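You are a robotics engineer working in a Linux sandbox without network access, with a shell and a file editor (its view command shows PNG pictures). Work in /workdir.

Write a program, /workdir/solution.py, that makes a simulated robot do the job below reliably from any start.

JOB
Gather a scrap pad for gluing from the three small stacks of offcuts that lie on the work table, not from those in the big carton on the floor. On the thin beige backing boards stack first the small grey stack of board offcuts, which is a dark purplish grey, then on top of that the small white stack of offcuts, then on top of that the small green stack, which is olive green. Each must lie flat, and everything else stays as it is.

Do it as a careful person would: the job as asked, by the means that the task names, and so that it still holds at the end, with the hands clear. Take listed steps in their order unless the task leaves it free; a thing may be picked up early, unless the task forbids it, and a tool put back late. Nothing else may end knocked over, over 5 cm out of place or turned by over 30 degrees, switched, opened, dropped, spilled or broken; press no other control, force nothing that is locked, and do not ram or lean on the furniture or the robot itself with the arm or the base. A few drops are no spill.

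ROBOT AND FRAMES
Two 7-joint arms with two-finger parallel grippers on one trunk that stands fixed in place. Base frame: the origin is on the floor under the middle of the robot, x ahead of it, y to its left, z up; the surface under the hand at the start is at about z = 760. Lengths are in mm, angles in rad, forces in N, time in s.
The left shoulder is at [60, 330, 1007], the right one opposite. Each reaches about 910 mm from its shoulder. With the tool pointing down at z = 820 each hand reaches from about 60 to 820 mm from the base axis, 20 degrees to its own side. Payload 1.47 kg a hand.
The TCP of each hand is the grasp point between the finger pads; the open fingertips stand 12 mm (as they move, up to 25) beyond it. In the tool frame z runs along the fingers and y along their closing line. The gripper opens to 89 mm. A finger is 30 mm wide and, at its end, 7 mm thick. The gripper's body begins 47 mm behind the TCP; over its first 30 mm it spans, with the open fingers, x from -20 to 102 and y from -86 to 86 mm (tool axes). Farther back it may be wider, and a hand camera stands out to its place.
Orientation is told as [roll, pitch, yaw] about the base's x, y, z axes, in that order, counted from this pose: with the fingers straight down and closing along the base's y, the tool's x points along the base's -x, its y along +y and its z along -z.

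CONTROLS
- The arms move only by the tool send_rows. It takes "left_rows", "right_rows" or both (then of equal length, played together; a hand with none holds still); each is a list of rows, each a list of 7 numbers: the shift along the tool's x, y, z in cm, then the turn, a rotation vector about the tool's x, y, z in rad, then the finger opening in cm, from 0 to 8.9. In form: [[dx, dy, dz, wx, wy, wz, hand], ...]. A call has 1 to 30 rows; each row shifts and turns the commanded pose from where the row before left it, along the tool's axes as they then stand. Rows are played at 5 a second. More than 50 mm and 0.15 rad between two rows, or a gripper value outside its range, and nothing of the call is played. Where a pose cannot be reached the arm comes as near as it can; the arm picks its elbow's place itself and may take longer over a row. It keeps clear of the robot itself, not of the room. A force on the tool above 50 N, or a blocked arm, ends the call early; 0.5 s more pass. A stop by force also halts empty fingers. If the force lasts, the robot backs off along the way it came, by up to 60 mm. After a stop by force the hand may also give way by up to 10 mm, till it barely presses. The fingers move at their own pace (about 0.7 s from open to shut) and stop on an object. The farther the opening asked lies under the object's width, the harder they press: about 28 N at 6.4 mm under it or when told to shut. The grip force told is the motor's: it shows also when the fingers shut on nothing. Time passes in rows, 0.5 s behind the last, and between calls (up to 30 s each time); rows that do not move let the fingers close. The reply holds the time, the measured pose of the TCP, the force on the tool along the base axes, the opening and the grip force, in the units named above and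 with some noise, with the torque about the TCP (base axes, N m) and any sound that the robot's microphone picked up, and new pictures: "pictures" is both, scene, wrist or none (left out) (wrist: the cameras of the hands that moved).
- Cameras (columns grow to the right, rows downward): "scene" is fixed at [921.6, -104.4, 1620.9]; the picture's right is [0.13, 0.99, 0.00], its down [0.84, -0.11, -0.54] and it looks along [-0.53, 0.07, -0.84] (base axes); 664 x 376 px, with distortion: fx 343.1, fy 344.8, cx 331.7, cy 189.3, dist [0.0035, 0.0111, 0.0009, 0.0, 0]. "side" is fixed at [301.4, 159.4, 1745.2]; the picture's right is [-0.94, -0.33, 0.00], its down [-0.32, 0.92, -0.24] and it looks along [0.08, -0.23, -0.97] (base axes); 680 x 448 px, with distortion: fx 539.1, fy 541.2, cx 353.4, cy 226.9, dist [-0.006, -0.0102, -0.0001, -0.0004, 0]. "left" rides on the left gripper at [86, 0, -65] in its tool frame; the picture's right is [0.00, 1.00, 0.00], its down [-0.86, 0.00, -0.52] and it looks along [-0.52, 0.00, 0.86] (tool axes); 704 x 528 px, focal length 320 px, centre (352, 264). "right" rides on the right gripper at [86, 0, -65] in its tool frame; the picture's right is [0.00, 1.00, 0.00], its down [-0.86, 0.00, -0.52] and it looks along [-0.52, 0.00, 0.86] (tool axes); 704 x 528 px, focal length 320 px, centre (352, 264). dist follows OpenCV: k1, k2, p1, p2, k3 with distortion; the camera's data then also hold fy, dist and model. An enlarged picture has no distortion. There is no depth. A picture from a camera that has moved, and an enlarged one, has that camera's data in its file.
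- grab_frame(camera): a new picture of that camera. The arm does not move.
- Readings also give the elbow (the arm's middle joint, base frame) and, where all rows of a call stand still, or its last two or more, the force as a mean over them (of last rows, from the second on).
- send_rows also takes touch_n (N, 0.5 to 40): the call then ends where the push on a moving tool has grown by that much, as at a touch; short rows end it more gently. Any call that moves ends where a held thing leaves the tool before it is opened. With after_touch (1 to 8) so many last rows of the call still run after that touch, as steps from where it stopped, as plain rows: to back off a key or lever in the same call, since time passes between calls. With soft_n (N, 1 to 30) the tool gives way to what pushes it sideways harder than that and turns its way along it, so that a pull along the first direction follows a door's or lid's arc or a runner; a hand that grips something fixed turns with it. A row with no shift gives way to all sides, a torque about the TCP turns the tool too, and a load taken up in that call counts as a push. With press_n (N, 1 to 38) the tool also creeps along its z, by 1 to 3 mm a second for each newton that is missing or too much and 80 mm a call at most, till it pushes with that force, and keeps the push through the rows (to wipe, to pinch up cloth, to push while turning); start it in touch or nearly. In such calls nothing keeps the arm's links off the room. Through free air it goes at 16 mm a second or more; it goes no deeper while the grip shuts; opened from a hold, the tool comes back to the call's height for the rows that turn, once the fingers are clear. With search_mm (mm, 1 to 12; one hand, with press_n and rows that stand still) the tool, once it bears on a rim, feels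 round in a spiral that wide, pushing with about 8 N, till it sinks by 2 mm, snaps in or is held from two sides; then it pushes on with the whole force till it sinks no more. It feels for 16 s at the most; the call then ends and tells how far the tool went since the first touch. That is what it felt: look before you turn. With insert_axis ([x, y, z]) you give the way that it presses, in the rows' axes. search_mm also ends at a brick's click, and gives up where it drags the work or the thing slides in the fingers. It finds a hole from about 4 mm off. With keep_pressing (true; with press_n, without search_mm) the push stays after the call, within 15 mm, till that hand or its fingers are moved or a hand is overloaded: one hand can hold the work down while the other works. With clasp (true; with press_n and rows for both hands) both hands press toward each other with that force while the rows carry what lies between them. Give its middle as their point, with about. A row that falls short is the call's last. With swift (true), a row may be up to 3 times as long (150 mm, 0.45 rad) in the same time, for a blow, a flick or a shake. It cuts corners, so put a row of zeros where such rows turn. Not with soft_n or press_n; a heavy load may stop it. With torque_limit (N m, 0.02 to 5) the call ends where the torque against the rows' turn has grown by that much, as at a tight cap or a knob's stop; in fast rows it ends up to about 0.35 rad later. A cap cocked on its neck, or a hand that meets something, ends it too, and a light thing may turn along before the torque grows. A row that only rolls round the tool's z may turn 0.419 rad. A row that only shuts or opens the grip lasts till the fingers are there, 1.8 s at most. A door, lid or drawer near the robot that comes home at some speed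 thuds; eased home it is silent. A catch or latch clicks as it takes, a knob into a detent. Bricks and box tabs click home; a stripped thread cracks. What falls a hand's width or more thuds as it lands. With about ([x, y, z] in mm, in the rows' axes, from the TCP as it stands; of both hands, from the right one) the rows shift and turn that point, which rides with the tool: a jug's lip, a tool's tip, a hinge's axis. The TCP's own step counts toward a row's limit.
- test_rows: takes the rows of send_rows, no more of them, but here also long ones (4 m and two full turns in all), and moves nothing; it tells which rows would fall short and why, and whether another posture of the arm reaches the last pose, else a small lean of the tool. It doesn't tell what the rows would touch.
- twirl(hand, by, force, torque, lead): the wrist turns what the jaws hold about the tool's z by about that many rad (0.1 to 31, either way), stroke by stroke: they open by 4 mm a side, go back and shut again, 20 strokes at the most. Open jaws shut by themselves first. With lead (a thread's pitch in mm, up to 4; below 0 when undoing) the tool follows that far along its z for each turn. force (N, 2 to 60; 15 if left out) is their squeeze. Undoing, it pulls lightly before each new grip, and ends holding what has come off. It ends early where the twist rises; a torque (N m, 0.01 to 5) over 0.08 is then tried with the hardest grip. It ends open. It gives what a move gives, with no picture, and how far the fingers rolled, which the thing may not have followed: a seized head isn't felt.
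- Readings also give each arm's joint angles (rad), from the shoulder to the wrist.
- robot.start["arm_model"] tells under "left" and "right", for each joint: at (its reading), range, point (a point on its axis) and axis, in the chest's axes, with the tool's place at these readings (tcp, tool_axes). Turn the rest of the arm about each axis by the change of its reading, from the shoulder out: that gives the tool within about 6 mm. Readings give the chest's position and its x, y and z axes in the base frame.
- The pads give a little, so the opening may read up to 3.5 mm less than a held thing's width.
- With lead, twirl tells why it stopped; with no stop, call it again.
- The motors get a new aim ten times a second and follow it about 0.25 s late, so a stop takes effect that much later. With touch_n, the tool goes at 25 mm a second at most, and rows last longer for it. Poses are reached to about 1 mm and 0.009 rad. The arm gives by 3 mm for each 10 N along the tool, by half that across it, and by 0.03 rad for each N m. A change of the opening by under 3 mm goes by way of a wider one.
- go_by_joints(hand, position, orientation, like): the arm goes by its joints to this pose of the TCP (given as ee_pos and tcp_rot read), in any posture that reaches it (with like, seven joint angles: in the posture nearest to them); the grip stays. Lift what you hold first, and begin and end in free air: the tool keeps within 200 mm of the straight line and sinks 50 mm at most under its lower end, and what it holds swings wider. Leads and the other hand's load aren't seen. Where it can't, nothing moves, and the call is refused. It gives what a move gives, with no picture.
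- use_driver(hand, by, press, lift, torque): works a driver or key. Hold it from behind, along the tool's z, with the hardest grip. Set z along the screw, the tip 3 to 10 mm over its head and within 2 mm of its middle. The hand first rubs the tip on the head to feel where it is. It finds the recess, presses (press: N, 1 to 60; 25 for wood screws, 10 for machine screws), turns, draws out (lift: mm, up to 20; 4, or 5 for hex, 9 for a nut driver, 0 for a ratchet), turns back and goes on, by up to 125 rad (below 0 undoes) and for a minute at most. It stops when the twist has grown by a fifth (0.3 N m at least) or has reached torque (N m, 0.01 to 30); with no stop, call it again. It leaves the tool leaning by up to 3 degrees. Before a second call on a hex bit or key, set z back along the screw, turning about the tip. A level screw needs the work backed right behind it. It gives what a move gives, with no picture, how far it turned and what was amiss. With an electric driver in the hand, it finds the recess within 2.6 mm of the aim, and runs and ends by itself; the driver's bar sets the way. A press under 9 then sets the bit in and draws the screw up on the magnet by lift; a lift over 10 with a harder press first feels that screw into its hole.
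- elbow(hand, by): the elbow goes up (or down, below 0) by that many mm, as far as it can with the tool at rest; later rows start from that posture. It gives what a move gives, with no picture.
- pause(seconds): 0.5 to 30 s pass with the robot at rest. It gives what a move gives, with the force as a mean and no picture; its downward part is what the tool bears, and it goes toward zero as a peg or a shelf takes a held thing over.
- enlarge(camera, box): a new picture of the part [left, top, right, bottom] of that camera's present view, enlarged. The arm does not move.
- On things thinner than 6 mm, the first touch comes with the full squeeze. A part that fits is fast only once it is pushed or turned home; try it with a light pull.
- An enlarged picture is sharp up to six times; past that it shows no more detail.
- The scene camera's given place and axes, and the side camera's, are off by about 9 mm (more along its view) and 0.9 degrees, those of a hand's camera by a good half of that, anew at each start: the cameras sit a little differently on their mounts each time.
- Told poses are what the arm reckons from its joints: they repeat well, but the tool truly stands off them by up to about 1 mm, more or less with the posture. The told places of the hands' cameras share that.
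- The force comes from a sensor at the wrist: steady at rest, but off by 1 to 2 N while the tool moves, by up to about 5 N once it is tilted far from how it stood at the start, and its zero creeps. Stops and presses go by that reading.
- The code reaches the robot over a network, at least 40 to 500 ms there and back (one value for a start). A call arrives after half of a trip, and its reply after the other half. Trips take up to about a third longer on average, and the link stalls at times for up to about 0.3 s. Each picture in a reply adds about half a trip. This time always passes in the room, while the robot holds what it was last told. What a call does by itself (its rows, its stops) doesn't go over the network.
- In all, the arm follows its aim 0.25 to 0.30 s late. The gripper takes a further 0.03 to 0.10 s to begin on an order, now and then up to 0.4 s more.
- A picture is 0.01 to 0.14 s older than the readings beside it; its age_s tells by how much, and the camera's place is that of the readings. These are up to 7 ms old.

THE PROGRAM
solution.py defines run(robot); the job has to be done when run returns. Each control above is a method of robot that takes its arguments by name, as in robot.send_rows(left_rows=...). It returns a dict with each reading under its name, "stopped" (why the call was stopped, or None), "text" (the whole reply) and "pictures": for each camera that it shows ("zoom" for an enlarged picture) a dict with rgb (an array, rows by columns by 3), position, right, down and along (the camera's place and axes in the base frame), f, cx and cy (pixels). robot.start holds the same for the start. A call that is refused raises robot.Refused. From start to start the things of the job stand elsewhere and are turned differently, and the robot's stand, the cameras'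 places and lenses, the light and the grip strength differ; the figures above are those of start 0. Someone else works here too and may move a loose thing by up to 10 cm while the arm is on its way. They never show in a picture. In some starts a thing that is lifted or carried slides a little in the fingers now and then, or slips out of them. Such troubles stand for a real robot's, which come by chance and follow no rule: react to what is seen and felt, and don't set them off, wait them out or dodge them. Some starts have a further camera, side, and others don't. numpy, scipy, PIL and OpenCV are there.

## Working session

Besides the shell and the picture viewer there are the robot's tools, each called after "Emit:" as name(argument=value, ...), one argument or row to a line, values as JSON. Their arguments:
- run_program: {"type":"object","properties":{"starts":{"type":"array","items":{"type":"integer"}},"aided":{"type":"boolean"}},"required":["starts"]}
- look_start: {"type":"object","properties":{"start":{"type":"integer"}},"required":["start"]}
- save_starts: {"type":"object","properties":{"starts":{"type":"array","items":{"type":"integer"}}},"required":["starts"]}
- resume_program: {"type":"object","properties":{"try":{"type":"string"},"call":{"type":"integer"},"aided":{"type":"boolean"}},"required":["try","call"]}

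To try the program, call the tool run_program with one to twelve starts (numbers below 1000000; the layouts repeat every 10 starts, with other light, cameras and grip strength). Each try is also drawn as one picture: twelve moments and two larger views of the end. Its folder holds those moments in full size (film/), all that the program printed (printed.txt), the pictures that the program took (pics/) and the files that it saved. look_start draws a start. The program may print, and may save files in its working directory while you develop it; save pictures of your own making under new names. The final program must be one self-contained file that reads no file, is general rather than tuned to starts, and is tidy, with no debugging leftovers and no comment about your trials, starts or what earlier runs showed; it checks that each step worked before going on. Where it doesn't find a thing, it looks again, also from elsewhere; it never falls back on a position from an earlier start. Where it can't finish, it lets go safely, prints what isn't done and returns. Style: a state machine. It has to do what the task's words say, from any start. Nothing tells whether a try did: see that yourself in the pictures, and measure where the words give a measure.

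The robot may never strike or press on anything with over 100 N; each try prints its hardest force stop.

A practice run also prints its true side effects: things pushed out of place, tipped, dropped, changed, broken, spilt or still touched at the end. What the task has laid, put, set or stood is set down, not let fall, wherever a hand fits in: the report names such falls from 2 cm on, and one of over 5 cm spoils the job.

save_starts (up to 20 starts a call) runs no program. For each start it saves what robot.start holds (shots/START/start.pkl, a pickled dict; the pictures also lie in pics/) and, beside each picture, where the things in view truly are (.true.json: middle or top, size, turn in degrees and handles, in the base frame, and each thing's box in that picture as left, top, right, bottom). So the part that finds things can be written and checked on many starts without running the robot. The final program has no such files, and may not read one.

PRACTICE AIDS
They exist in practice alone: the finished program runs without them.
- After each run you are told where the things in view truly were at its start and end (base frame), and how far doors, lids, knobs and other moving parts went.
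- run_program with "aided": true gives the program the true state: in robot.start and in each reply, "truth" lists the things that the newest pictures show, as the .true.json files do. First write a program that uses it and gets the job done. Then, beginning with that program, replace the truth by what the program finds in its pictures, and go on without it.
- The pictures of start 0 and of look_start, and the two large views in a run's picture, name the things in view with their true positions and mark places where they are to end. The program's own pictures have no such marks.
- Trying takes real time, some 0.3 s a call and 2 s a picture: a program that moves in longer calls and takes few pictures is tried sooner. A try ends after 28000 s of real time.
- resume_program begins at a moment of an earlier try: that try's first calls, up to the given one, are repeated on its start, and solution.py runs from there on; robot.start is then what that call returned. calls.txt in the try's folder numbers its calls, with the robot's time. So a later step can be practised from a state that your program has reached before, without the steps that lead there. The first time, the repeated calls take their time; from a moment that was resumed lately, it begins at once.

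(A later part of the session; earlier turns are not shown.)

```bash
cd /workdir; sed -n 1,420p dev/core.py
```

```text
"""Stack the grey, white and green offcuts, in that order, on the backing boards.

A hand camera tours the table and is calibrated from those pictures. The four things are found as
boxes of known size and colour. Each stack is then looked at from close by, gripped across its
width, carried low, set down by touch and inspected. Lengths are in mm, angles in rad.
"""
import itertools
from collections import namedtuple
from enum import Enum, auto

import cv2
import numpy as np
from scipy import ndimage
from scipy.optimize import least_squares, linprog
from scipy.spatial.transform import Rotation

# size: length, width, height. tone: brightness, red - green and green - blue, with the table as 1.
# fringe: how far the ragged sheets stand out of the size.
Look = namedtuple("Look", "size tone fringe")
THINGS = {
    "backing": Look((190.0, 88.0, 10.0), (0.62, 0.04, 0.13), 0.4),
    "grey": Look((130.0, 70.0, 22.0), (0.38, 0.05, 0.0), 1.7),
    "white": Look((110.0, 70.0, 26.0), (0.88, 0.015, 0.0), 0.8),
    "green": Look((100.0, 80.0, 22.0), (0.38, 0.02, 0.15), 1.1),
}
ORDER = list(THINGS)

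TABLE_Z = 760.0
AREA = (160.0, -520.0, 1080.0, 400.0)  # the part of the table that is searched: x0, y0, x1, y1
MAP_CELL = 3.0

OPEN = 89.0
FINGERS_DOWN = np.diag([-1.0, 1.0, -1.0])
TOOL_LENGTH, WRIST_OFFSET, ARM_LENGTH = 247.0, 76.0, 643.0

TRAVEL_Z = 900.0  # an empty hand passes over everything on the table at this height
TOUR_Z = 1060.0
# The right hand's tour (x, y, heading, lean; angles in degrees). The left hand's is its mirror image.
TOUR = [(400, -40, 180, 17), (600, -170, 170, 14), (580, -30, 90, 12),
        (760, -130, 10, 28), (560, 0, 10, 8), (480, -150, -70, 12)]
TIP_CLEARANCE = 4.0  # of the shut fingertips over the underside of a stack
CARRY_HEIGHT = 42.0  # of a carried stack's underside over the table
PASSING_GAP = 14.0  # between a carried stack and the stacks it passes over
TOUCH_N = 5.0
MAX_SURVEYS, MAX_PLANS = 12, 30


# ---------------------------------------------------------------- geometry

def frame(rotation, position):
    pose = np.eye(4)
    pose[:3, :3], pose[:3, 3] = rotation, position
    return pose


def nudge(vector):
    """The pose made of a shift and a rotation vector."""
    return frame(Rotation.from_rotvec(vector[3:]).as_matrix(), vector[:3])


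def level_pose(x=0.0, y=0.0, z=0.0, yaw=0.0):
    cos, sin = np.cos(yaw), np.sin(yaw)
    return np.array([[cos, -sin, 0, x], [sin, cos, 0, y], [0, 0, 1, z], [0, 0, 0, 1]])


def raised(pose, height):
    return level_pose(z=height) @ pose


def apply(pose, points):
    return np.asarray(points, float) @ pose[:3, :3].T + pose[:3, 3]


def wrap(angle):
    return (angle + np.pi) % (2 * np.pi) - np.pi


def tool_pose(position, heading, lean):
    """Heading is the way that the camera's side of the hand faces; the fingers lean that way too."""
    return frame(Rotation.from_euler("ZY", [heading + np.pi, lean]).as_matrix() @ FINGERS_DOWN, position)


def tip_reach(opening):
    """How far the fingertips, which swing on links, stand beyond the TCP."""
    return np.sqrt(55.0 ** 2 - (35.5 - (OPEN - opening) / 2) ** 2) - 30.0


class Box:
    """One of the four things, with its length along the x of its pose."""

    def __init__(self, name, pose):
        self.name, self.pose = name, pose
        self.half = np.array(THINGS[name].size) / 2
        self.centre = pose[:3, 3]
        self.yaw = np.arctan2(pose[1, 0], pose[0, 0])
        self.tilt = np.arccos(min(1.0, pose[2, 2]))
        self.bottom, self.top = self.centre[2] - self.half[2], self.centre[2] + self.half[2]

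    def local(self, points):
        return (points - self.centre) @ self.pose[:3, :3]

    def covers(self, points, margin=0.0):
        """Which points lie over or under the box."""
        return np.all(np.abs(self.local(points)[..., :2]) < self.half[:2] + margin, axis=-1)

    def hides(self, eye, points):
        """Which points the box hides from the eye."""
        start = self.local(eye)
        way = self.local(points) - start + 1e-9
        crossings = (np.array([-1, 1])[:, None, None] * (self.half + (2.5, 2.5, -0.5)) - start) / way
        enter, leave = crossings.min(0).max(-1), crossings.max(0).min(-1)
        return (enter < leave) & (enter < 1)

    def grid(self, inset, z):
        """Points spread over the top (z = 1) or the underside (z = -1)."""
        x, y = self.half[:2] - inset
        return apply(self.pose, np.mgrid[-x:x:17j, -y:y:9j, z:z:1j].reshape(3, -1).T * (1, 1, self.half[2]))

    def lies_on(self, base):
        """Whether the box lies flat on the base, and near its middle."""
        x, y, _ = np.abs(base.local(self.centre))
        along = 10 + base.half[0] - self.half[0]
        return x < along and y < 12 and abs(self.bottom - base.top) < 3 and self.tilt < np.radians(2)

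    def settled(self, others):
        """The box as it would come to rest here, on the table and on the others."""
        level = Box(self.name, level_pose(*self.centre, self.yaw))
        points = level.grid(4, -1)
        ground = np.full(len(points), TABLE_Z)
        for other in others:
            ground = np.maximum(ground, np.where(other.covers(points), other.top, TABLE_Z))
        plane = np.c_[np.ones(len(points)), level.local(points)[:, :2]]
        z, slope_x, slope_y = linprog([1, 0, 0], A_ub=-plane, b_ub=-ground, bounds=(None, None)).x
        rest = nudge([0, 0, 0, np.arctan(slope_y), -np.arctan(slope_x), 0])
        return Box(self.name, level_pose(*self.centre[:2], z + self.half[2], self.yaw) @ rest)


# ---------------------------------------------------------------- pictures

def sample(image, pixels):
    return cv2.remap(image, pixels.astype(np.float32), None, cv2.INTER_LINEAR)


class View:
    """A hand camera's picture, with colours relative to the table and the hand masked out."""

    def __init__(self, picture, tool, opening, mount):
        axes = np.column_stack([picture[key] for key in ("right", "down", "along")])
        self.told = frame(Rotation.from_matrix(axes).as_matrix(), picture["position"])
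        self.lens = np.array([[picture["f"], 0, picture["cx"] - 0.5],
                              [0, picture["f"], picture["cy"] - 0.5], [0, 0, 1]])
        self.rgb = np.asarray(picture["rgb"], np.uint8)
        self.tool, self.opening = tool, opening
        pixels = self.rgb[::4, ::4].reshape(-1, 3).astype(np.float32)
        plain = pixels[np.ptp(pixels, axis=1) <= 0.2 * pixels.max(1)]
        bright = plain[plain.mean(1) >= 0.75 * np.percentile(plain.mean(1), 97)]
        self.colour = self.rgb / np.maximum(np.median(bright, axis=0), 1)
        self.log = np.log(self.colour + 0.15)
        self.set_mount(mount)

    def set_mount(self, mount):
        """Mount is the camera's true pose within its told one, or None while that is unknown."""
        pose = self.told if mount is None else self.told @ mount
        self.eye = pose[:3, 3]
        self.projection = self.lens @ np.linalg.inv(pose)[:3]
        gap, tip = self.opening / 2, tip_reach(self.opening)
        finger = [(15, gap, tip), (15, gap + 8, tip), (16, gap, -47), (16, gap + 22, -47)]
        links = [(18, gap, tip - 55), (18, gap + 35, tip - 55), (18, 0, -47), (18, 86, -47)]
        body = [(24, 0, -44), (24, 60, -44), (36, 0, -66), (36, 60, -66)]
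        hand = np.zeros(self.rgb.shape[:2], np.uint8)
        for part, side in itertools.product((finger, links, body), (-1, 1)):
            corners = apply(self.tool, [(k * x, side * y, z) for x, y, z in part for k in (-1, 1)])
            cv2.fillConvexPoly(hand, cv2.convexHull(self.project(corners).astype(np.int32)), 1)
        hand[[0, -1]] = hand[:, [0, -1]] = 1
        self.clear = 1 - cv2.dilate(hand, np.ones((51, 51) if mount is None else (11, 11), np.uint8))

    def project(self, points):
        image = apply(self.projection, points)
        return image[..., :2] / np.maximum(image[..., 2:], 1.0)

    def sees(self, points, others):
        seen = sample(self.clear, self.project(points)[None])[0] > 0
        for other in others:
            seen &= ~other.hides(self.eye, points)
        return seen

    def homography(self, z, cell, area):
        return self.projection @ np.array([[0, cell, area[0]], [cell, 0, area[1]], [0, 0, z], [0, 0, 1]])

    def from_above(self, image, z, cell, area=AREA):
        """The image laid on the plane at height z (rows along x, columns along y), and where it is valid."""
        matrix = self.homography(z, cell, area)
        size = round((area[3] - area[1]) / cell), round((area[2] - area[0]) / cell)
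        flags = cv2.INTER_LINEAR | cv2.WARP_INVERSE_MAP
        ahead = matrix[2, 0] * np.arange(size[0]) + matrix[2, 1] * np.arange(size[1])[:, None] + matrix[2, 2] > 0
        seen = cv2.warpPerspective(self.clear, matrix, size, flags=flags) * ahead
        return cv2.warpPerspective(image, matrix, size, flags=flags, borderMode=cv2.BORDER_REPLICATE), seen


def matched_rays(views):
    """Features that two views share: both views' told poses and both rays in camera axes."""
    sift = cv2.SIFT_create(3000, contrastThreshold=0.015)
    features = []
    for view in views:
        image, seen = view.from_above(cv2.cvtColor(view.rgb, cv2.COLOR_RGB2GRAY), TABLE_Z, 1.0)
        keys, descriptors = sift.detectAndCompute(image, cv2.erode(seen, np.ones((15, 15))))
        if len(keys) > 1:
            spots = np.array([(key.pt[0] - 0.25, key.pt[1] - 0.25, 1) for key in keys])
            rays = spots @ (np.linalg.inv(view.lens) @ view.homography(TABLE_Z, 1.0, AREA)).T
            features.append((view.told, spots, rays / np.linalg.norm(rays, axis=1, keepdims=True), descriptors))
    poses, rays = [], []
    for (pose_a, spots_a, rays_a, a), (pose_b, spots_b, rays_b, b) in itertools.combinations(features, 2):
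        for best, second in cv2.BFMatcher().knnMatch(a, b, k=2):
            i, j = best.queryIdx, best.trainIdx
            if best.distance < 0.75 * second.distance and np.linalg.norm(spots_a[i] - spots_b[j]) < 60:
                poses.append((pose_a, pose_b))
                rays.append((rays_a[i], rays_b[j]))
    return np.array(poses), np.array(rays)


def calibrate(views):
    """The camera's mount that makes matched rays meet, most of them on the table; None if too few do."""
    told, rays = matched_rays(views)
    if len(rays) < 150:
        return None
    spread = np.array([5, 5, 5, 0.01, 0.01, 0.01])

    def residuals(mount, table_weight):
        poses = told @ nudge(mount)
        ways, eyes = np.einsum("nkij,nkj->nki", poses[..., :3, :3], rays), poses[..., :3, 3]
        normal, baseline = np.cross(ways[:, 0], ways[:, 1]), eyes[:, 1] - eyes[:, 0]
        sine = np.linalg.norm(normal, axis=1) + 1e-9
        depth = np.sum(np.cross(baseline, ways[:, 1]) * normal, 1) / sine ** 2
        height = eyes[:, 0, 2] + depth * ways[:, 0, 2] - TABLE_Z
        return np.r_[np.sum(baseline * normal, 1) / sine, table_weight * height * sine, mount / spread]

    mount = np.zeros(6)
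    for scale, table_weight in ((4.0, 0), (1.0, 0), (0.6, 1)):
        mount = least_squares(residuals, mount, args=(table_weight,), loss="cauchy", f_scale=scale, x_scale=spread).x
    meeting = np.abs(residuals(mount, 0)[:len(rays)]) < 1
    return nudge(mount) if meeting.mean() > 0.5 else None


def clutter_map(views, boxes):
    """Map cells that show neither bare table nor one of the boxes."""
    bare = False
    for view in views:
        colour, seen = view.from_above(cv2.blur(view.colour, (3, 3)), TABLE_Z, MAP_CELL)
        bare = bare | (seen > 0) & (colour.mean(-1) > 0.6) & (np.ptp(colour, axis=-1) < 0.07)
    rows, columns = np.indices(bare.shape) * MAP_CELL
    points = np.dstack([AREA[0] + rows, AREA[1] + columns, np.full(bare.shape, TABLE_Z)])
    for box in boxes:
        bare |= box.covers(points, 5)
    return ndimage.binary_opening(~bare, np.ones((2, 2)))


# ---------------------------------------------------------------- finding the boxes

# How far a fit may move a box along and about its own axes.
SLIDING = (30, 30, 0.01, 1e-4, 1e-4, 0.3)
TUMBLING = (30, 30, 10, 0.2, 0.2, 0.3)
GRIPPED = (20, 1, 2, 1e-4, 0.1, 0.02)
ACROSS = np.arange(-14, 14.01, 0.4)  # offsets at which an edge is looked for

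# support: for each side (-x, +x, -y, +y) the part of it that shows as an edge; nan where out of sight.
Fit = namedtuple("Fit", "box support")


def edge_pieces(box, view, others):
    """Short pieces of the box's edges in sight: side, points, normal of the sight plane, flank depth."""
    eye = box.local(view.eye)
    for side, (axis, sign) in enumerate(itertools.product((0, 1), (-1, 1))):
        along, outward = np.eye(3)[1 - axis], sign * np.eye(3)[axis]
        reach = box.half[1 - axis] - 5
        count = round(reach / 11)
        top = outward * box.half[axis] + (0, 0, box.half[2])
        sight = eye - top
        flank = 2 * box.half[2] * sign * sight[axis] / np.hypot(sight[axis], sight[2])
        edges = [(top, THINGS[box.name].fringe, 0) if flank <= 0 else (top * (1, 1, -1), -0.5, 0)]
        if flank > 5:
            edges.append((top, 2.5, flank))
        for middle, outset, depth in edges:
            normal = np.cross(along, eye - middle)
            normal *= np.sign(normal @ outward) / np.linalg.norm(normal)
            points = middle + outset * normal + np.linspace(-reach, reach, 8 * count)[:, None] * along
            seen = view.sees(apply(box.pose, points), others)
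            for piece in points.reshape(count, 8, 3)[seen.reshape(count, 8).all(1)]:
                yield side, piece, normal, depth


def edge_evidence(box, view, others):
    """For each piece: side, shift across it per motion of the box, colour steps across it, flank depth, weight."""
    pieces = list(edge_pieces(box, view, others))
    if not pieces:
        return None
    sides, points, normals, flanks = map(np.array, zip(*pieces))
    shape = len(pieces), 8, len(ACROSS)
    pixels = view.project(apply(box.pose, points[:, :, None] + ACROSS[:, None] * normals[:, None, None]))
    pixels = pixels.reshape(-1, len(ACROSS), 2)
    profiles = sample(view.log, pixels).reshape(*shape, 3).mean(1)
    sharp, soft = (ndimage.gaussian_filter1d(profiles, blur, axis=1, order=1, mode="nearest") for blur in (1.5, 6))
    steps = np.linalg.norm(sharp - soft, axis=2) * sample(view.clear, pixels).reshape(shape).all(1)
    steps *= steps >= ndimage.maximum_filter1d(steps, 3, axis=1)
    middles = points.mean(1)
    nearness = 200 / np.maximum(np.linalg.norm(middles - box.local(view.eye), axis=1), 150)
    return sides, np.c_[normals, np.cross(middles, normals)], steps, flanks, nearness


def fit(box, views, others, freedom=SLIDING):
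    """Draw the box's edges onto the edges in the views."""
    stiffness, moved = 1 / np.square(freedom), np.zeros(6)
    for width in (6, 4, 3, 2, 1.5, 1.5):
        evidence = [found for found in (edge_evidence(box, view, others) for view in views) if found]
        if not evidence:
            return Fit(box, np.full(4, np.nan))
        sides, jacobian, steps, flanks, nearness = map(np.concatenate, zip(*evidence))
        strength = (steps > 0.008) * (steps / (steps + 0.08)) ** 2
        trust = nearness * np.where(flanks > 0, np.clip(flanks / (3 * width) - 0.5, 0, 0.5), 1)
        motion = np.zeros(6)
        for _ in range(4):
            pull = strength * np.exp(-0.5 * ((ACROSS - (jacobian @ motion)[:, None]) / width) ** 2)
            weighted = jacobian.T * trust / (pull.sum(1) + 0.01)
            motion = np.linalg.solve(weighted * pull.sum(1) @ jacobian + np.diag(stiffness),
                                     weighted @ (pull @ ACROSS) - stiffness * moved)
        moved += motion
        box = Box(box.name, box.pose @ nudge(motion))
    on_edge = np.abs(ACROSS - (jacobian @ motion)[:, None]) < 3
    shown = np.clip((steps * on_edge).max(1) / 0.03, 0, 1)
    return Fit(box, np.array([shown[sides == k].mean() if np.any(sides == k) else np.nan for k in range(4)]))


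def colour_match(name, rgb):
    tone = np.stack([rgb.mean(-1), rgb[..., 0] - rgb[..., 1], rgb[..., 1] - rgb[..., 2]], -1)
    return 1 / (1 + np.sum(((tone - THINGS[name].tone) / (0.25, 0.035, 0.06)) ** 2, -1) ** 2)


def has_its_colour(box, views, others):
    """Judged by the darker half of the top, as the rest may be glare."""
    points = box.grid(8, 1)
    for view in views:
        seen = view.sees(points, others)
        if seen.sum() >= 20:
            colours = sample(view.colour, view.project(points[seen])[None])[0]
            if colour_match(box.name, colours[np.argsort(colours.mean(1))[:len(colours) // 2]].mean(0)) > 0.3:
                return True
    return False


def convincing(found, sides=4):
    support = found.support[~np.isnan(found.support)]
    return len(support) >= sides and support.min() > 0.38 and support.mean() > 0.76


def edge_field(views, z, cell, area):
    """Edges on the plane at height z (as squared complex gradients), and its glare-free colour."""
    field, count, darkest = 0, 0, None
    for view in views:
        image, seen = view.from_above(view.log, z, cell / 2, area)
        image = cv2.GaussianBlur(image, (0, 0), 1.2)[::2, ::2]
        seen = cv2.erode(seen, np.ones((7, 7)))[::2, ::2]
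        square = np.mean((cv2.Sobel(image, -1, 0, 1) + 1j * cv2.Sobel(image, -1, 1, 0)) ** 2, -1)
        field, count = field + seen * square / (np.abs(square) + 0.15 ** 2), count + seen
        image[seen == 0] = 9
        darkest = image if darkest is None else np.where((image.sum(-1) < darkest.sum(-1))[..., None], image, darkest)
    known = (count > 0).astype(np.float32)
    patch = (round(45 / cell),) * 2
    colour = cv2.blur((np.exp(darkest) - 0.15) * known[..., None], patch) / (cv2.blur(known, patch)[..., None] + 1e-4)
    return field / (count + 0.3), colour


def candidates(name, views, level, area, cell=2.0):
    """The level poses, standing at that height, whose outline and colour fit best."""
    length, width, height = THINGS[name].size
    field, colour = edge_field(views, level + height, cell, area)
    best, best_yaw = np.zeros(field.shape), np.zeros(field.shape)
    radius = round(length / cell / 2)
    for yaw in np.radians(np.arange(0, 180, 4)):
        along, across = np.array([np.sin(yaw), np.cos(yaw)]) / cell, np.array([np.cos(yaw), -np.sin(yaw)]) / cell
        facing = np.real(field * np.exp(-2j * yaw)).astype(np.float32)
        score = 1
        for response, run, out in ((-facing, along * length, across * width), (facing, across * width, along * length)):
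            stroke = np.zeros((2 * radius + 1,) * 2, np.float32)
            cv2.line(stroke, *(np.round(radius + k * run).astype(int).tolist() for k in (-0.45, 0.45)), 1.0)
            lines = cv2.dilate(cv2.filter2D(response, -1, stroke / stroke.sum()), np.ones((3, 3)))
            for k in (-0.5, 0.5):
                score = score * (0.1 + cv2.warpAffine(lines, np.c_[np.eye(2), k * out], lines.shape[::-1]).clip(0, 1))
        best_yaw[score > best] = yaw
        best = np.maximum(best, score)
    best = best ** 0.25 * (0.15 + colour_match(name, colour))
    for _ in range(4):
        row, column = np.unravel_index(best.argmax(), best.shape)
        yield Box(name, level_pose(area[0] + row * cell, area[1] + column * cell, level + height / 2, best_yaw[row, column]))
        cv2.circle(best, (int(column), int(row)), round(14 / cell), 0, -1)


def best_of(fits, views):
    good = [found for found in fits if convincing(found) and has_its_colour(found.box, views, [])]
    return max(good, key=lambda found: found.support.mean()).box if good else None


def area_around(box, radius=200):
    x, y, _ = np.round(box.centre)
    return x - radius, y - radius, x + radius, y + radius


def find_again(box, views, others):
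    """The box at its height: where it was, or else shifted a little way; None if neither."""
    shifted = (fit(other, views, others) for other in candidates(box.name, views, box.bottom, area_around(box)))
    return best_of([fit(box, views, others)], views) or best_of(shifted, views)


def find_anywhere(name, views, others):
    """The thing on the table, or else on top of or leaning on something; None if it isn't seen."""
    rough = []
    for level in TABLE_Z + np.arange(0, 61, 12):
        fits = [fit(box, views, []) for box in candidates(name, views, level, AREA)]
        box = best_of((fit(found.box.settled(others), views, others) for found in fits), views)
        if box:
            return box
        rough += fits
```

```bash
cd /workdir; sed -n 420,900p dev/core.py
```

```text
        rough += fits
    rough.sort(key=lambda found: -np.nan_to_num(found.support).sum())
    return best_of((fit(found.box, views, others, TUMBLING) for found in rough[:6]), views)


# ---------------------------------------------------------------- the arms

class Arm:
    def __init__(self, robot, name):
        self.robot, self.name = robot, name
        self.side = 1 if name == "left" else -1
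        self.readings = robot.start
        self.shoulder = np.add(robot.start["chest position"], robot.start["arm_model"][name]["point"][0])
        self.opening = OPEN
        self.mount = None

    @property
    def pose(self):
        rotation = Rotation.from_euler("xyz", self.readings[self.name + "_tcp_rot"]).as_matrix()
        return frame(rotation @ FINGERS_DOWN, self.readings[self.name + "_ee_pos"])

    @property
    def width(self):
        return self.readings[self.name + "_gripper_width"]

    def azimuth(self, pose):
        return np.arctan2(pose[1, 3] - self.shoulder[1], pose[0, 3] - self.shoulder[0])

    def twist(self, pose, near=0.0):
        """The hand's heading against the arm's direction: about the angle of the last joint."""
        return near + wrap(np.arctan2(pose[0, 1], -pose[1, 1]) - self.azimuth(pose) - near)

    def stretch(self, pose):
        """The distance from the shoulder to the wrist."""
        x, y, z = (self.shoulder - pose[:3, 3]) @ pose[:3, :3]
        return np.hypot(np.hypot(x, y) - WRIST_OFFSET, z + TOOL_LENGTH)

    def path(self, poses, step, turn):
        """Even steps from here through the poses, turning the way that the last joint has room for."""
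        start = self.pose
        twist = self.twist(start, self.side * self.readings[self.name + "_joint angles"][6])
        path = []
        for end in poses:
            end_twist = self.twist(end, twist if abs(wrap(self.twist(end) - twist)) < 0.3 else 0.0)
            swing = end_twist - twist + self.azimuth(end) - self.azimuth(start)
            rest = Rotation.from_matrix(start[:3, :3].T @ (level_pose(yaw=-swing) @ end)[:3, :3]).as_rotvec()
            shift = end[:3, 3] - start[:3, 3]
            count = int(np.ceil(max(1, np.linalg.norm(shift) / step, (abs(swing) + np.linalg.norm(rest)) / turn)))
            for part in np.arange(1, count + 1) / count:
                turned = level_pose(yaw=swing * part) @ start @ nudge([0, 0, 0, *rest * part])
                path.append(frame(turned[:3, :3], start[:3, 3] + shift * part))
            start, twist = end, end_twist
        return path

    def rows(self, path):
        steps = [np.linalg.inv(a) @ b for a, b in zip([self.pose] + path, path)]
        return [np.r_[step[:3, 3] / 10, Rotation.from_matrix(step[:3, :3]).as_rotvec(), self.opening / 10].tolist()
                for step in steps]

    def send(self, rows, **options):
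        """Play the rows; False if they were stopped."""
        for first in range(0, len(rows), 30):
            self.readings = self.robot.send_rows(**{self.name + "_rows": rows[first:first + 30]}, **options)
            if self.readings["stopped"]:
                return False
        return True

    def still(self, count):
        return [[0.0] * 6 + [self.opening / 10]] * count

    def follow(self, path, **options):
        """True if the hand came to rest at the end of the path."""
        played = self.send(self.rows(path) + self.still(2), **options)
        return played and np.linalg.norm(self.pose[:3, 3] - path[-1][:3, 3]) < 6

    def move(self, *poses):
        return self.follow(self.path(poses, 45, 0.14))

    def feel_to(self, pose, step=5.0):
        """Move slowly; False if the hand touched something before it got there."""
        return self.follow(self.path([pose], step, 0.03), touch_n=TOUCH_N)

    def rise_to(self, z):
        """Go straight up, and a little inward where the arm is at full stretch."""
        pose = raised(self.pose, z - self.pose[2, 3])
        if z <= self.pose[2, 3]:
            return True
        inward = self.azimuth(pose) + np.pi
        while self.stretch(pose) > ARM_LENGTH and pose[0, 3] > self.shoulder[0]:
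            pose = level_pose(3 * np.cos(inward), 3 * np.sin(inward)) @ pose
        return self.move(pose)

    def can_follow(self, poses):
        rows = self.rows(self.path(poses, 250, 0.6))
        return "fall short" not in self.robot.test_rows(**{self.name + "_rows": rows})["text"]

    def set_opening(self, opening):
        if opening != self.opening:
            self.opening = opening
            self.send(self.still(1))
            self.send(self.still(2))

    def park(self):
        self.rise_to(TRAVEL_Z + 60)
        return self.move(tool_pose((330, 430 * self.side, 1080), np.radians(-120 * self.side), 0))

    def look(self):
        picture = self.robot.grab_frame(camera=self.name)["pictures"][self.name]
        return View(picture, self.pose, min(self.width, OPEN), self.mount)

    def tour(self, shift):
        """Pictures of the table from all round; the first tour also calibrates the camera."""
        self.rise_to(TRAVEL_Z + 60)
        self.set_opening(OPEN)
        stops = [tool_pose(np.add((x, -self.side * y, TOUR_Z), shift), np.radians(-self.side * heading), np.radians(lean))
                 for x, y, heading, lean in TOUR]
        views = []
        for stop in stops:
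            self.move(stop)
            views.append(self.look())
        if self.mount is None:
            self.mount = calibrate(views)
            for view in views:
                view.set_mount(self.mount)
        return views


# ---------------------------------------------------------------- planning a move

# grip: the tool's pose in the box's frame. box and goal are turned so that their x is the hand's heading.
Plan = namedtuple("Plan", "cost arm box grip goal")
HALF_TURN = level_pose(yaw=np.pi)


def approach_opening(box):
    return min(OPEN, 2 * box.half[1] + 14)


def grips(box):
    """Grips across the box's width, with their costs. Leaning the hand lets the arm reach farther."""
    for lean, shift in itertools.product((20, 10, 30, 40, 0, 48, 55), (0, -8, 8, -16, 16, -24, 24)):
        angle = np.radians(lean)
        z = TIP_CLEARANCE - box.half[2] + tip_reach(2 * box.half[1] - 2) * np.cos(angle) + 15 * np.sin(angle)
        yield abs(lean - 20) / 20 + (shift / 15) ** 2, tool_pose((shift, 0, z), 0, angle)


def places_on(base, box):
    """Poses for the box on the base, with their costs: centred and square is best."""
    room = base.half[0] - box.half[0]
    for skew, shift in itertools.product((0, -8, 8, -16, 16, -28, 28), (0, -0.4, 0.4, -0.8, 0.8)):
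        pose = base.pose @ level_pose(shift * room, 0, base.half[2] + box.half[2], np.radians(skew))
        yield abs(skew) / 3 + abs(shift * room) / 4, pose


def hand_points(opening):
    """Points on the fingers and on the low parts of the hand, in the tool's frame."""
    gap, tip = opening / 2, tip_reach(opening)
    fingers = np.mgrid[-15:15:7j, gap - 3:gap + 9:4j, tip - 30:tip + 3:4j].reshape(3, -1).T
    body = np.mgrid[-20:20:3j, 50:86:3j, -47:-47:1j].reshape(3, -1).T
    camera = np.mgrid[40:102:4j, 10:20:2j, -47:-47:1j].reshape(3, -1).T
    half = np.vstack([fingers, body, camera])
    return np.vstack([half, half * (1, -1, 1)])


class Planner:
    def __init__(self, box, others, clutter, bumps):
        self.box, self.others, self.clutter, self.bumps = box, others, clutter, bumps
        self.hand = hand_points(approach_opening(box))

    def hand_cost(self, arm, tool):
        """What speaks against having the open hand at this pose; infinite if it is out of reach."""
        stretch, twist = max(arm.stretch(tool), arm.stretch(raised(tool, 50))), abs(arm.twist(tool))
        if stretch > ARM_LENGTH or twist > np.radians(135):
            return np.inf
        points = apply(tool, self.hand)
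        cells = ((points[:, :2] - AREA[:2]) / MAP_CELL).round().astype(int).clip(0, np.subtract(self.clutter.shape, 1))
        risk = np.interp(points[:, 2] - TABLE_Z, (10, 35, 110), (0.5, 0.03, 0))
        cost = risk @ self.clutter[cells[:, 0], cells[:, 1]]
        cost += sum(np.sum(other.covers(points, 2) & (points[:, 2] < other.top - 1)) for other in self.others)
        cost += sum(6 for bump in self.bumps if np.abs(bump - tool)[:3, 3].max() < 7 and np.abs(bump - tool)[:3, :3].max() < 0.3)
        return cost + max(0, stretch - 610) / 15 + max(0, twist / np.radians(30) - 2.5) ** 2

    def plans(self, arms, places):
        """Ways to bring the box to one of the places, the best first. The first arm is preferred."""
        picks = [self.box.pose, self.box.pose @ HALF_TURN]
        places = [(cost, turned) for cost, pose in places for turned in (pose, pose @ HALF_TURN)]
        plans = []
        for (rank, arm), (grip_cost, grip) in itertools.product(enumerate(arms), grips(self.box)):
            pick_costs = [self.hand_cost(arm, pick @ grip) for pick in picks]
            if min(pick_costs) == np.inf:
                continue
            place_cost, place = min(((cost + self.hand_cost(arm, pose @ grip), pose) for cost, pose in places),
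                                    key=lambda option: option[0])
            for pick_cost, pick in zip(pick_costs, picks):
                plans.append(Plan(4 * rank + grip_cost + pick_cost + place_cost, arm,
                                  Box(self.box.name, pick), grip, Box(self.box.name, place)))
        return sorted((plan for plan in plans if plan.cost < np.inf), key=lambda plan: plan.cost)

    def free_places(self, arm):
        """Poses on bare table before the robot from which that arm can take the box with any lean."""
        room = ndimage.distance_transform_edt(~self.clutter) * MAP_CELL
        for x, y in itertools.product(range(380, 661, 40), range(-200, 201, 40)):
            yaw = arm.azimuth(level_pose(x, y))
            spot = Box(self.box.name, level_pose(x, y, TABLE_Z + self.box.half[2], yaw))
            points = spot.grid(-18, -1)
            cells = ((points[:, :2] - AREA[:2]) / MAP_CELL).astype(int)
            if room[cells[:, 0], cells[:, 1]].min() > 0 and not any(other.covers(points, 8).any() for other in self.others):
                yield np.hypot(x - 500, y) / 100, spot.pose


# ---------------------------------------------------------------- the job

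class State(Enum):
    SURVEY = auto()
    PLAN = auto()
    APPROACH = auto()
    GRASP = auto()
    CARRY = auto()
    SET_DOWN = auto()
    PUT_BACK = auto()
    INSPECT = auto()
    LEAVE = auto()
    END = auto()


class Job:
    def __init__(self, robot):
        self.arms = [Arm(robot, "right"), Arm(robot, "left")]  # the first is at work, the other is parked
        self.boxes = {}  # by name, as last seen
        self.layers = 1  # how many things of ORDER make up the pad so far
        self.clutter = None
        self.bumps = []  # tool poses on the way to which the hand met something
        self.plan = None
        self.held = None  # the carried box's pose in the tool's frame
        self.held_bias = None  # between that pose and what a fit in the hand camera gives
        self.surveys = self.fruitless_surveys = self.plans_made = 0

    @property
    def arm(self):
        return self.arms[0]

    @property
    def pad(self):
        return [self.boxes[name] for name in ORDER[:self.layers]]

    def others(self, name):
        return [box for box in self.boxes.values() if box.name != name]

    def run(self):
        steps = {State.SURVEY: self.survey, State.PLAN: self.make_plan, State.APPROACH: self.approach,
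                 State.GRASP: self.grasp, State.CARRY: self.carry, State.SET_DOWN: self.set_down,
                 State.PUT_BACK: self.put_back, State.INSPECT: self.inspect, State.LEAVE: self.leave}
        self.arms[1].park()
        state = State.SURVEY
        while state is not State.END:
            state = steps[state]()

    def change_arms(self):
        self.arm.park()
        self.arms.reverse()

    def find_pad(self, views):
        """Find the pad by its top layer, which tells by its height that the others are under it."""
        while self.layers > 1:
            old = self.pad[-1]
            top = find_again(old, views, [])
            if top:
                turn = wrap(2 * (top.yaw - old.yaw)) / 2
                shift = level_pose(*top.centre, turn) @ level_pose(*-old.centre)
                above = [Box(box.name, shift @ box.pose) for box in self.pad[1:]]
                backing = fit(Box(ORDER[0], shift @ self.pad[0].pose), views, above)
                if convincing(backing, sides=3) and above[0].lies_on(backing.box):
                    self.boxes.update({box.name: box for box in [backing.box] + above})
                    return True
            print(f"The {old.name} stack is no longer on the pad.")
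            self.layers -= 1
        backing = find_anywhere(ORDER[0], views, [])
        if backing is None and ORDER[0] in self.boxes:
            covered = fit(self.boxes[ORDER[0]], views, [])
            backing = covered.box if np.nanmean(np.r_[covered.support, 0]) > 0.5 else None
        if backing:
            self.boxes[ORDER[0]] = backing
        return backing is not None

    def survey(self):
        """Tour the table and find the pad and the loose stacks; after a miss, from elsewhere."""
        if self.surveys == MAX_SURVEYS or self.fruitless_surveys == 4:
            return State.LEAVE
        self.surveys += 1
        if self.fruitless_surveys >= 2:
            self.change_arms()
        views = self.arm.tour((-40, 70 * self.arm.side, -60) if self.fruitless_surveys % 2 else (0, 0, 0))
        self.fruitless_surveys += 1
        if self.arm.mount is None or not self.find_pad(views):
            print("The backing boards were not found.")
            return State.SURVEY
        missing = []
        for name in reversed(ORDER[self.layers:]):
            box = find_anywhere(name, views, self.others(name))
            if box:
                self.boxes[name] = box
            else:
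                missing.append(name)
        self.clutter = clutter_map(views, self.boxes.values())
        if set(missing) & set(ORDER[self.layers:self.layers + 1]):
            print(f"The {ORDER[self.layers]} stack was not found.")
            return State.SURVEY
        self.fruitless_surveys = 0
        return State.PLAN

    def make_plan(self):
        """Choose arm, grip and place for the next stack: on the pad, or first on a handier spot."""
        if self.layers == len(ORDER) or self.plans_made == MAX_PLANS:
            return State.LEAVE
        name = ORDER[self.layers]
        if name not in self.boxes:
            return State.SURVEY
        box, base = self.boxes[name], self.pad[-1]
        if box.lies_on(base):
            print(f"The {name} stack lies on the pad.")
            self.layers += 1
            return State.PLAN
        self.plans_made += 1
        planner = Planner(box, self.others(name), self.clutter, self.bumps)
        self.plan = self.first_feasible(planner.plans(self.arms, places_on(base, box)))
        if self.plan is None:
            placer = min(self.arms, key=lambda arm: np.linalg.norm(arm.shoulder - base.centre))
            places = [(cost, pose) for cost, pose in planner.free_places(placer)
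                      if np.linalg.norm(pose[:3, 3] - box.centre) > 30]
            self.plan = self.first_feasible(planner.plans(self.arms, places)) if places else None
        if self.plan is None:
            print(f"There is no way to move the {name} stack.")
            return State.LEAVE
        if self.plan.arm is not self.arm:
            self.change_arms()
        return State.SURVEY if self.arm.mount is None else State.APPROACH

    def first_feasible(self, plans):
        for plan in plans[:25]:
            pick, place = plan.box.pose @ plan.grip, plan.goal.pose @ plan.grip
            if plan.arm.can_follow([raised(pick, 90), pick, raised(pick, 50), raised(place, 50), place]):
                return plan
        return None

    def sight_stack(self):
        """Look at the planned stack and update the plan. Gives how far it is off, or None if it isn't seen."""
        planned = self.plan.box
        box = find_again(planned, [self.arm.look()], self.others(planned.name))
        if box is None:
            return None
        if abs(wrap(box.yaw - planned.yaw)) > np.pi / 2:
            box = Box(box.name, box.pose @ HALF_TURN)
        self.boxes[box.name] = box
        self.plan = self.plan._replace(box=box)
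        return np.linalg.norm(box.grid(0, 1) - planned.grid(0, 1), axis=1).max()

    def approach(self):
        """Come down over the stack in stages, looking at it from each."""
        arm = self.arm
        arm.rise_to(TRAVEL_Z)
        arm.set_opening(approach_opening(self.plan.box))
        pick = self.plan.box.pose @ self.plan.grip
        if not arm.move(raised(pick, max(90, TRAVEL_Z - 20 - pick[2, 3]))):
            self.bumps.append(pick)
            return State.PLAN
        for height in (None, 30):
            if height and not arm.feel_to(raised(self.plan.box.pose @ self.plan.grip, height)):
                self.bumps.append(pick)
                return State.PLAN
            off = self.sight_stack()
            if off is None or off > 12:
                print(f"The {self.plan.box.name} stack is not where it was.")
                return State.SURVEY if off is None and not height else State.PLAN
        return State.GRASP

    def grasp(self):
        """Lower the fingers beside the stack, see that it is between them, and shut them."""
        arm, box = self.arm, self.plan.box
        pick = box.pose @ self.plan.grip
        arm.move(raised(pick, 26))
        if not arm.feel_to(pick, step=3.0) and arm.pose[2, 3] > pick[2, 3] + 4:
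            print(f"The fingers met something on the way down to the {box.name} stack.")
            self.bumps.append(pick)
            return State.PLAN
        seen = fit(box, [arm.look()], [])
        if not convincing(seen, sides=3) or np.linalg.norm(seen.box.centre - box.centre) > 8:
            print(f"The {box.name} stack is not between the fingers.")
            return State.PLAN
        arm.set_opening(0.0)
        if not self.grips_stack():
            print(f"The fingers did not shut on the {box.name} stack.")
            arm.set_opening(approach_opening(box))
            return State.SURVEY
        x, _, z = (np.linalg.inv(arm.pose) @ seen.box.pose)[:3, 3]
        self.held = frame(self.plan.grip[:3, :3].T, (x, 0, z))
        self.held_bias = np.linalg.inv(fit(self.carried, [arm.look()], [], GRIPPED).box.pose) @ self.carried.pose
        return State.CARRY

    @property
    def carried(self):
        return Box(self.plan.box.name, self.arm.pose @ self.held)

    def grips_stack(self):
        return -7 < self.arm.width - 2 * self.plan.box.half[1] < 9

    def lost_stack(self):
        print(f"The {self.plan.box.name} stack slipped out of the fingers.")
        self.held = None
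        del self.boxes[self.plan.box.name]
        return State.SURVEY

    def check_slide(self, view):
        """Update where the carried stack sits in the fingers."""
        carried = self.carried
        starts = [carried.pose @ np.linalg.inv(self.held_bias) @ level_pose(x) for x in (0, -12, 12, -24, 24)]
        fits = [fit(Box(carried.name, start), [view], [], GRIPPED) for start in starts]
        fits = [found for found in fits if convincing(found, sides=3)]
        if fits:
            seen = Box(carried.name, max(fits, key=lambda found: round(np.nanmean(found.support), 1)).box.pose @ self.held_bias)
            if np.linalg.norm(seen.grid(0, 1) - carried.grid(0, 1), axis=1).max() > 3:
                print(f"The {carried.name} stack slid in the fingers.")
                self.held = np.linalg.inv(self.arm.pose) @ seen.pose

    def convey(self, pose):
        """Carry the stack level and low to above that pose, higher only over other stacks."""
        arm, name = self.arm, self.plan.box.name
        path = [arm.pose] + arm.path([pose @ np.linalg.inv(self.held)], 22, 0.09)
        boxes = [Box(name, tool @ self.held) for tool in path]
        floors = [max([TABLE_Z + CARRY_HEIGHT] + [other.top + PASSING_GAP for other in self.others(name)
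                                                  if other.covers(box.grid(0, -1), 30).any()]) for box in boxes]
        floors = ndimage.maximum_filter1d(floors, 3)
        path = [raised(tool, floor - box.grid(0, -1)[:, 2].min()) for tool, box, floor in zip(path, boxes, floors)]
        return arm.follow(arm.path(path, 30, 0.12))

    def pad_in_place(self, view):
        """Whether the parts of the backing boards that show past the carried stack are where they were."""
        seen = fit(self.pad[0], [view], self.pad[1:] + [self.carried])
        ends = seen.support[:2]
        return not np.any(ends < 0.4) and np.linalg.norm(seen.box.centre - self.pad[0].centre) < 7

    def carry(self):
        """Bring the stack to just short of its place, where the camera sees both it and the pad."""
        arrived = self.convey(self.plan.goal.pose @ level_pose(-35))
        if not self.grips_stack():
            return self.lost_stack()
        view = self.arm.look()
        self.check_slide(view)
        if not arrived or not self.pad_in_place(view):
            print("The pad is not where it was." if arrived else "The hand did not get to the pad.")
            return State.PUT_BACK
        return State.SET_DOWN

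    def lower_onto(self, goal):
        """Lower the stack onto the goal until it bears; gives how far over the goal it then is."""
        if self.convey(goal.pose) and self.grips_stack():
            self.check_slide(self.arm.look())
            tool = goal.pose @ np.linalg.inv(self.held)
            if self.arm.feel_to(raised(tool, 8)):
                self.arm.feel_to(raised(tool, -9), step=1.5)
        return self.carried.bottom - goal.bottom

    def let_go(self):
        self.boxes[self.plan.box.name] = self.carried.settled(self.others(self.plan.box.name))
        self.arm.set_opening(approach_opening(self.plan.box))
        self.held = None

    def set_down(self):
        """Let go only where the stack bears at the right height and the pad is under it."""
        height = self.lower_onto(self.plan.goal)
        if not self.grips_stack():
            return self.lost_stack()
        if not -7 < height < 16 or not self.pad_in_place(self.arm.look()):
            print(f"The {self.plan.box.name} stack did not come to bear on the pad.")
            self.bumps.append(self.plan.goal.pose @ self.plan.grip)
            return State.PUT_BACK
        self.let_go()
        return State.INSPECT

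    def put_back(self):
        """Set the stack down where it came from, to look round with an empty hand."""
        self.lower_onto(self.plan.box)
```

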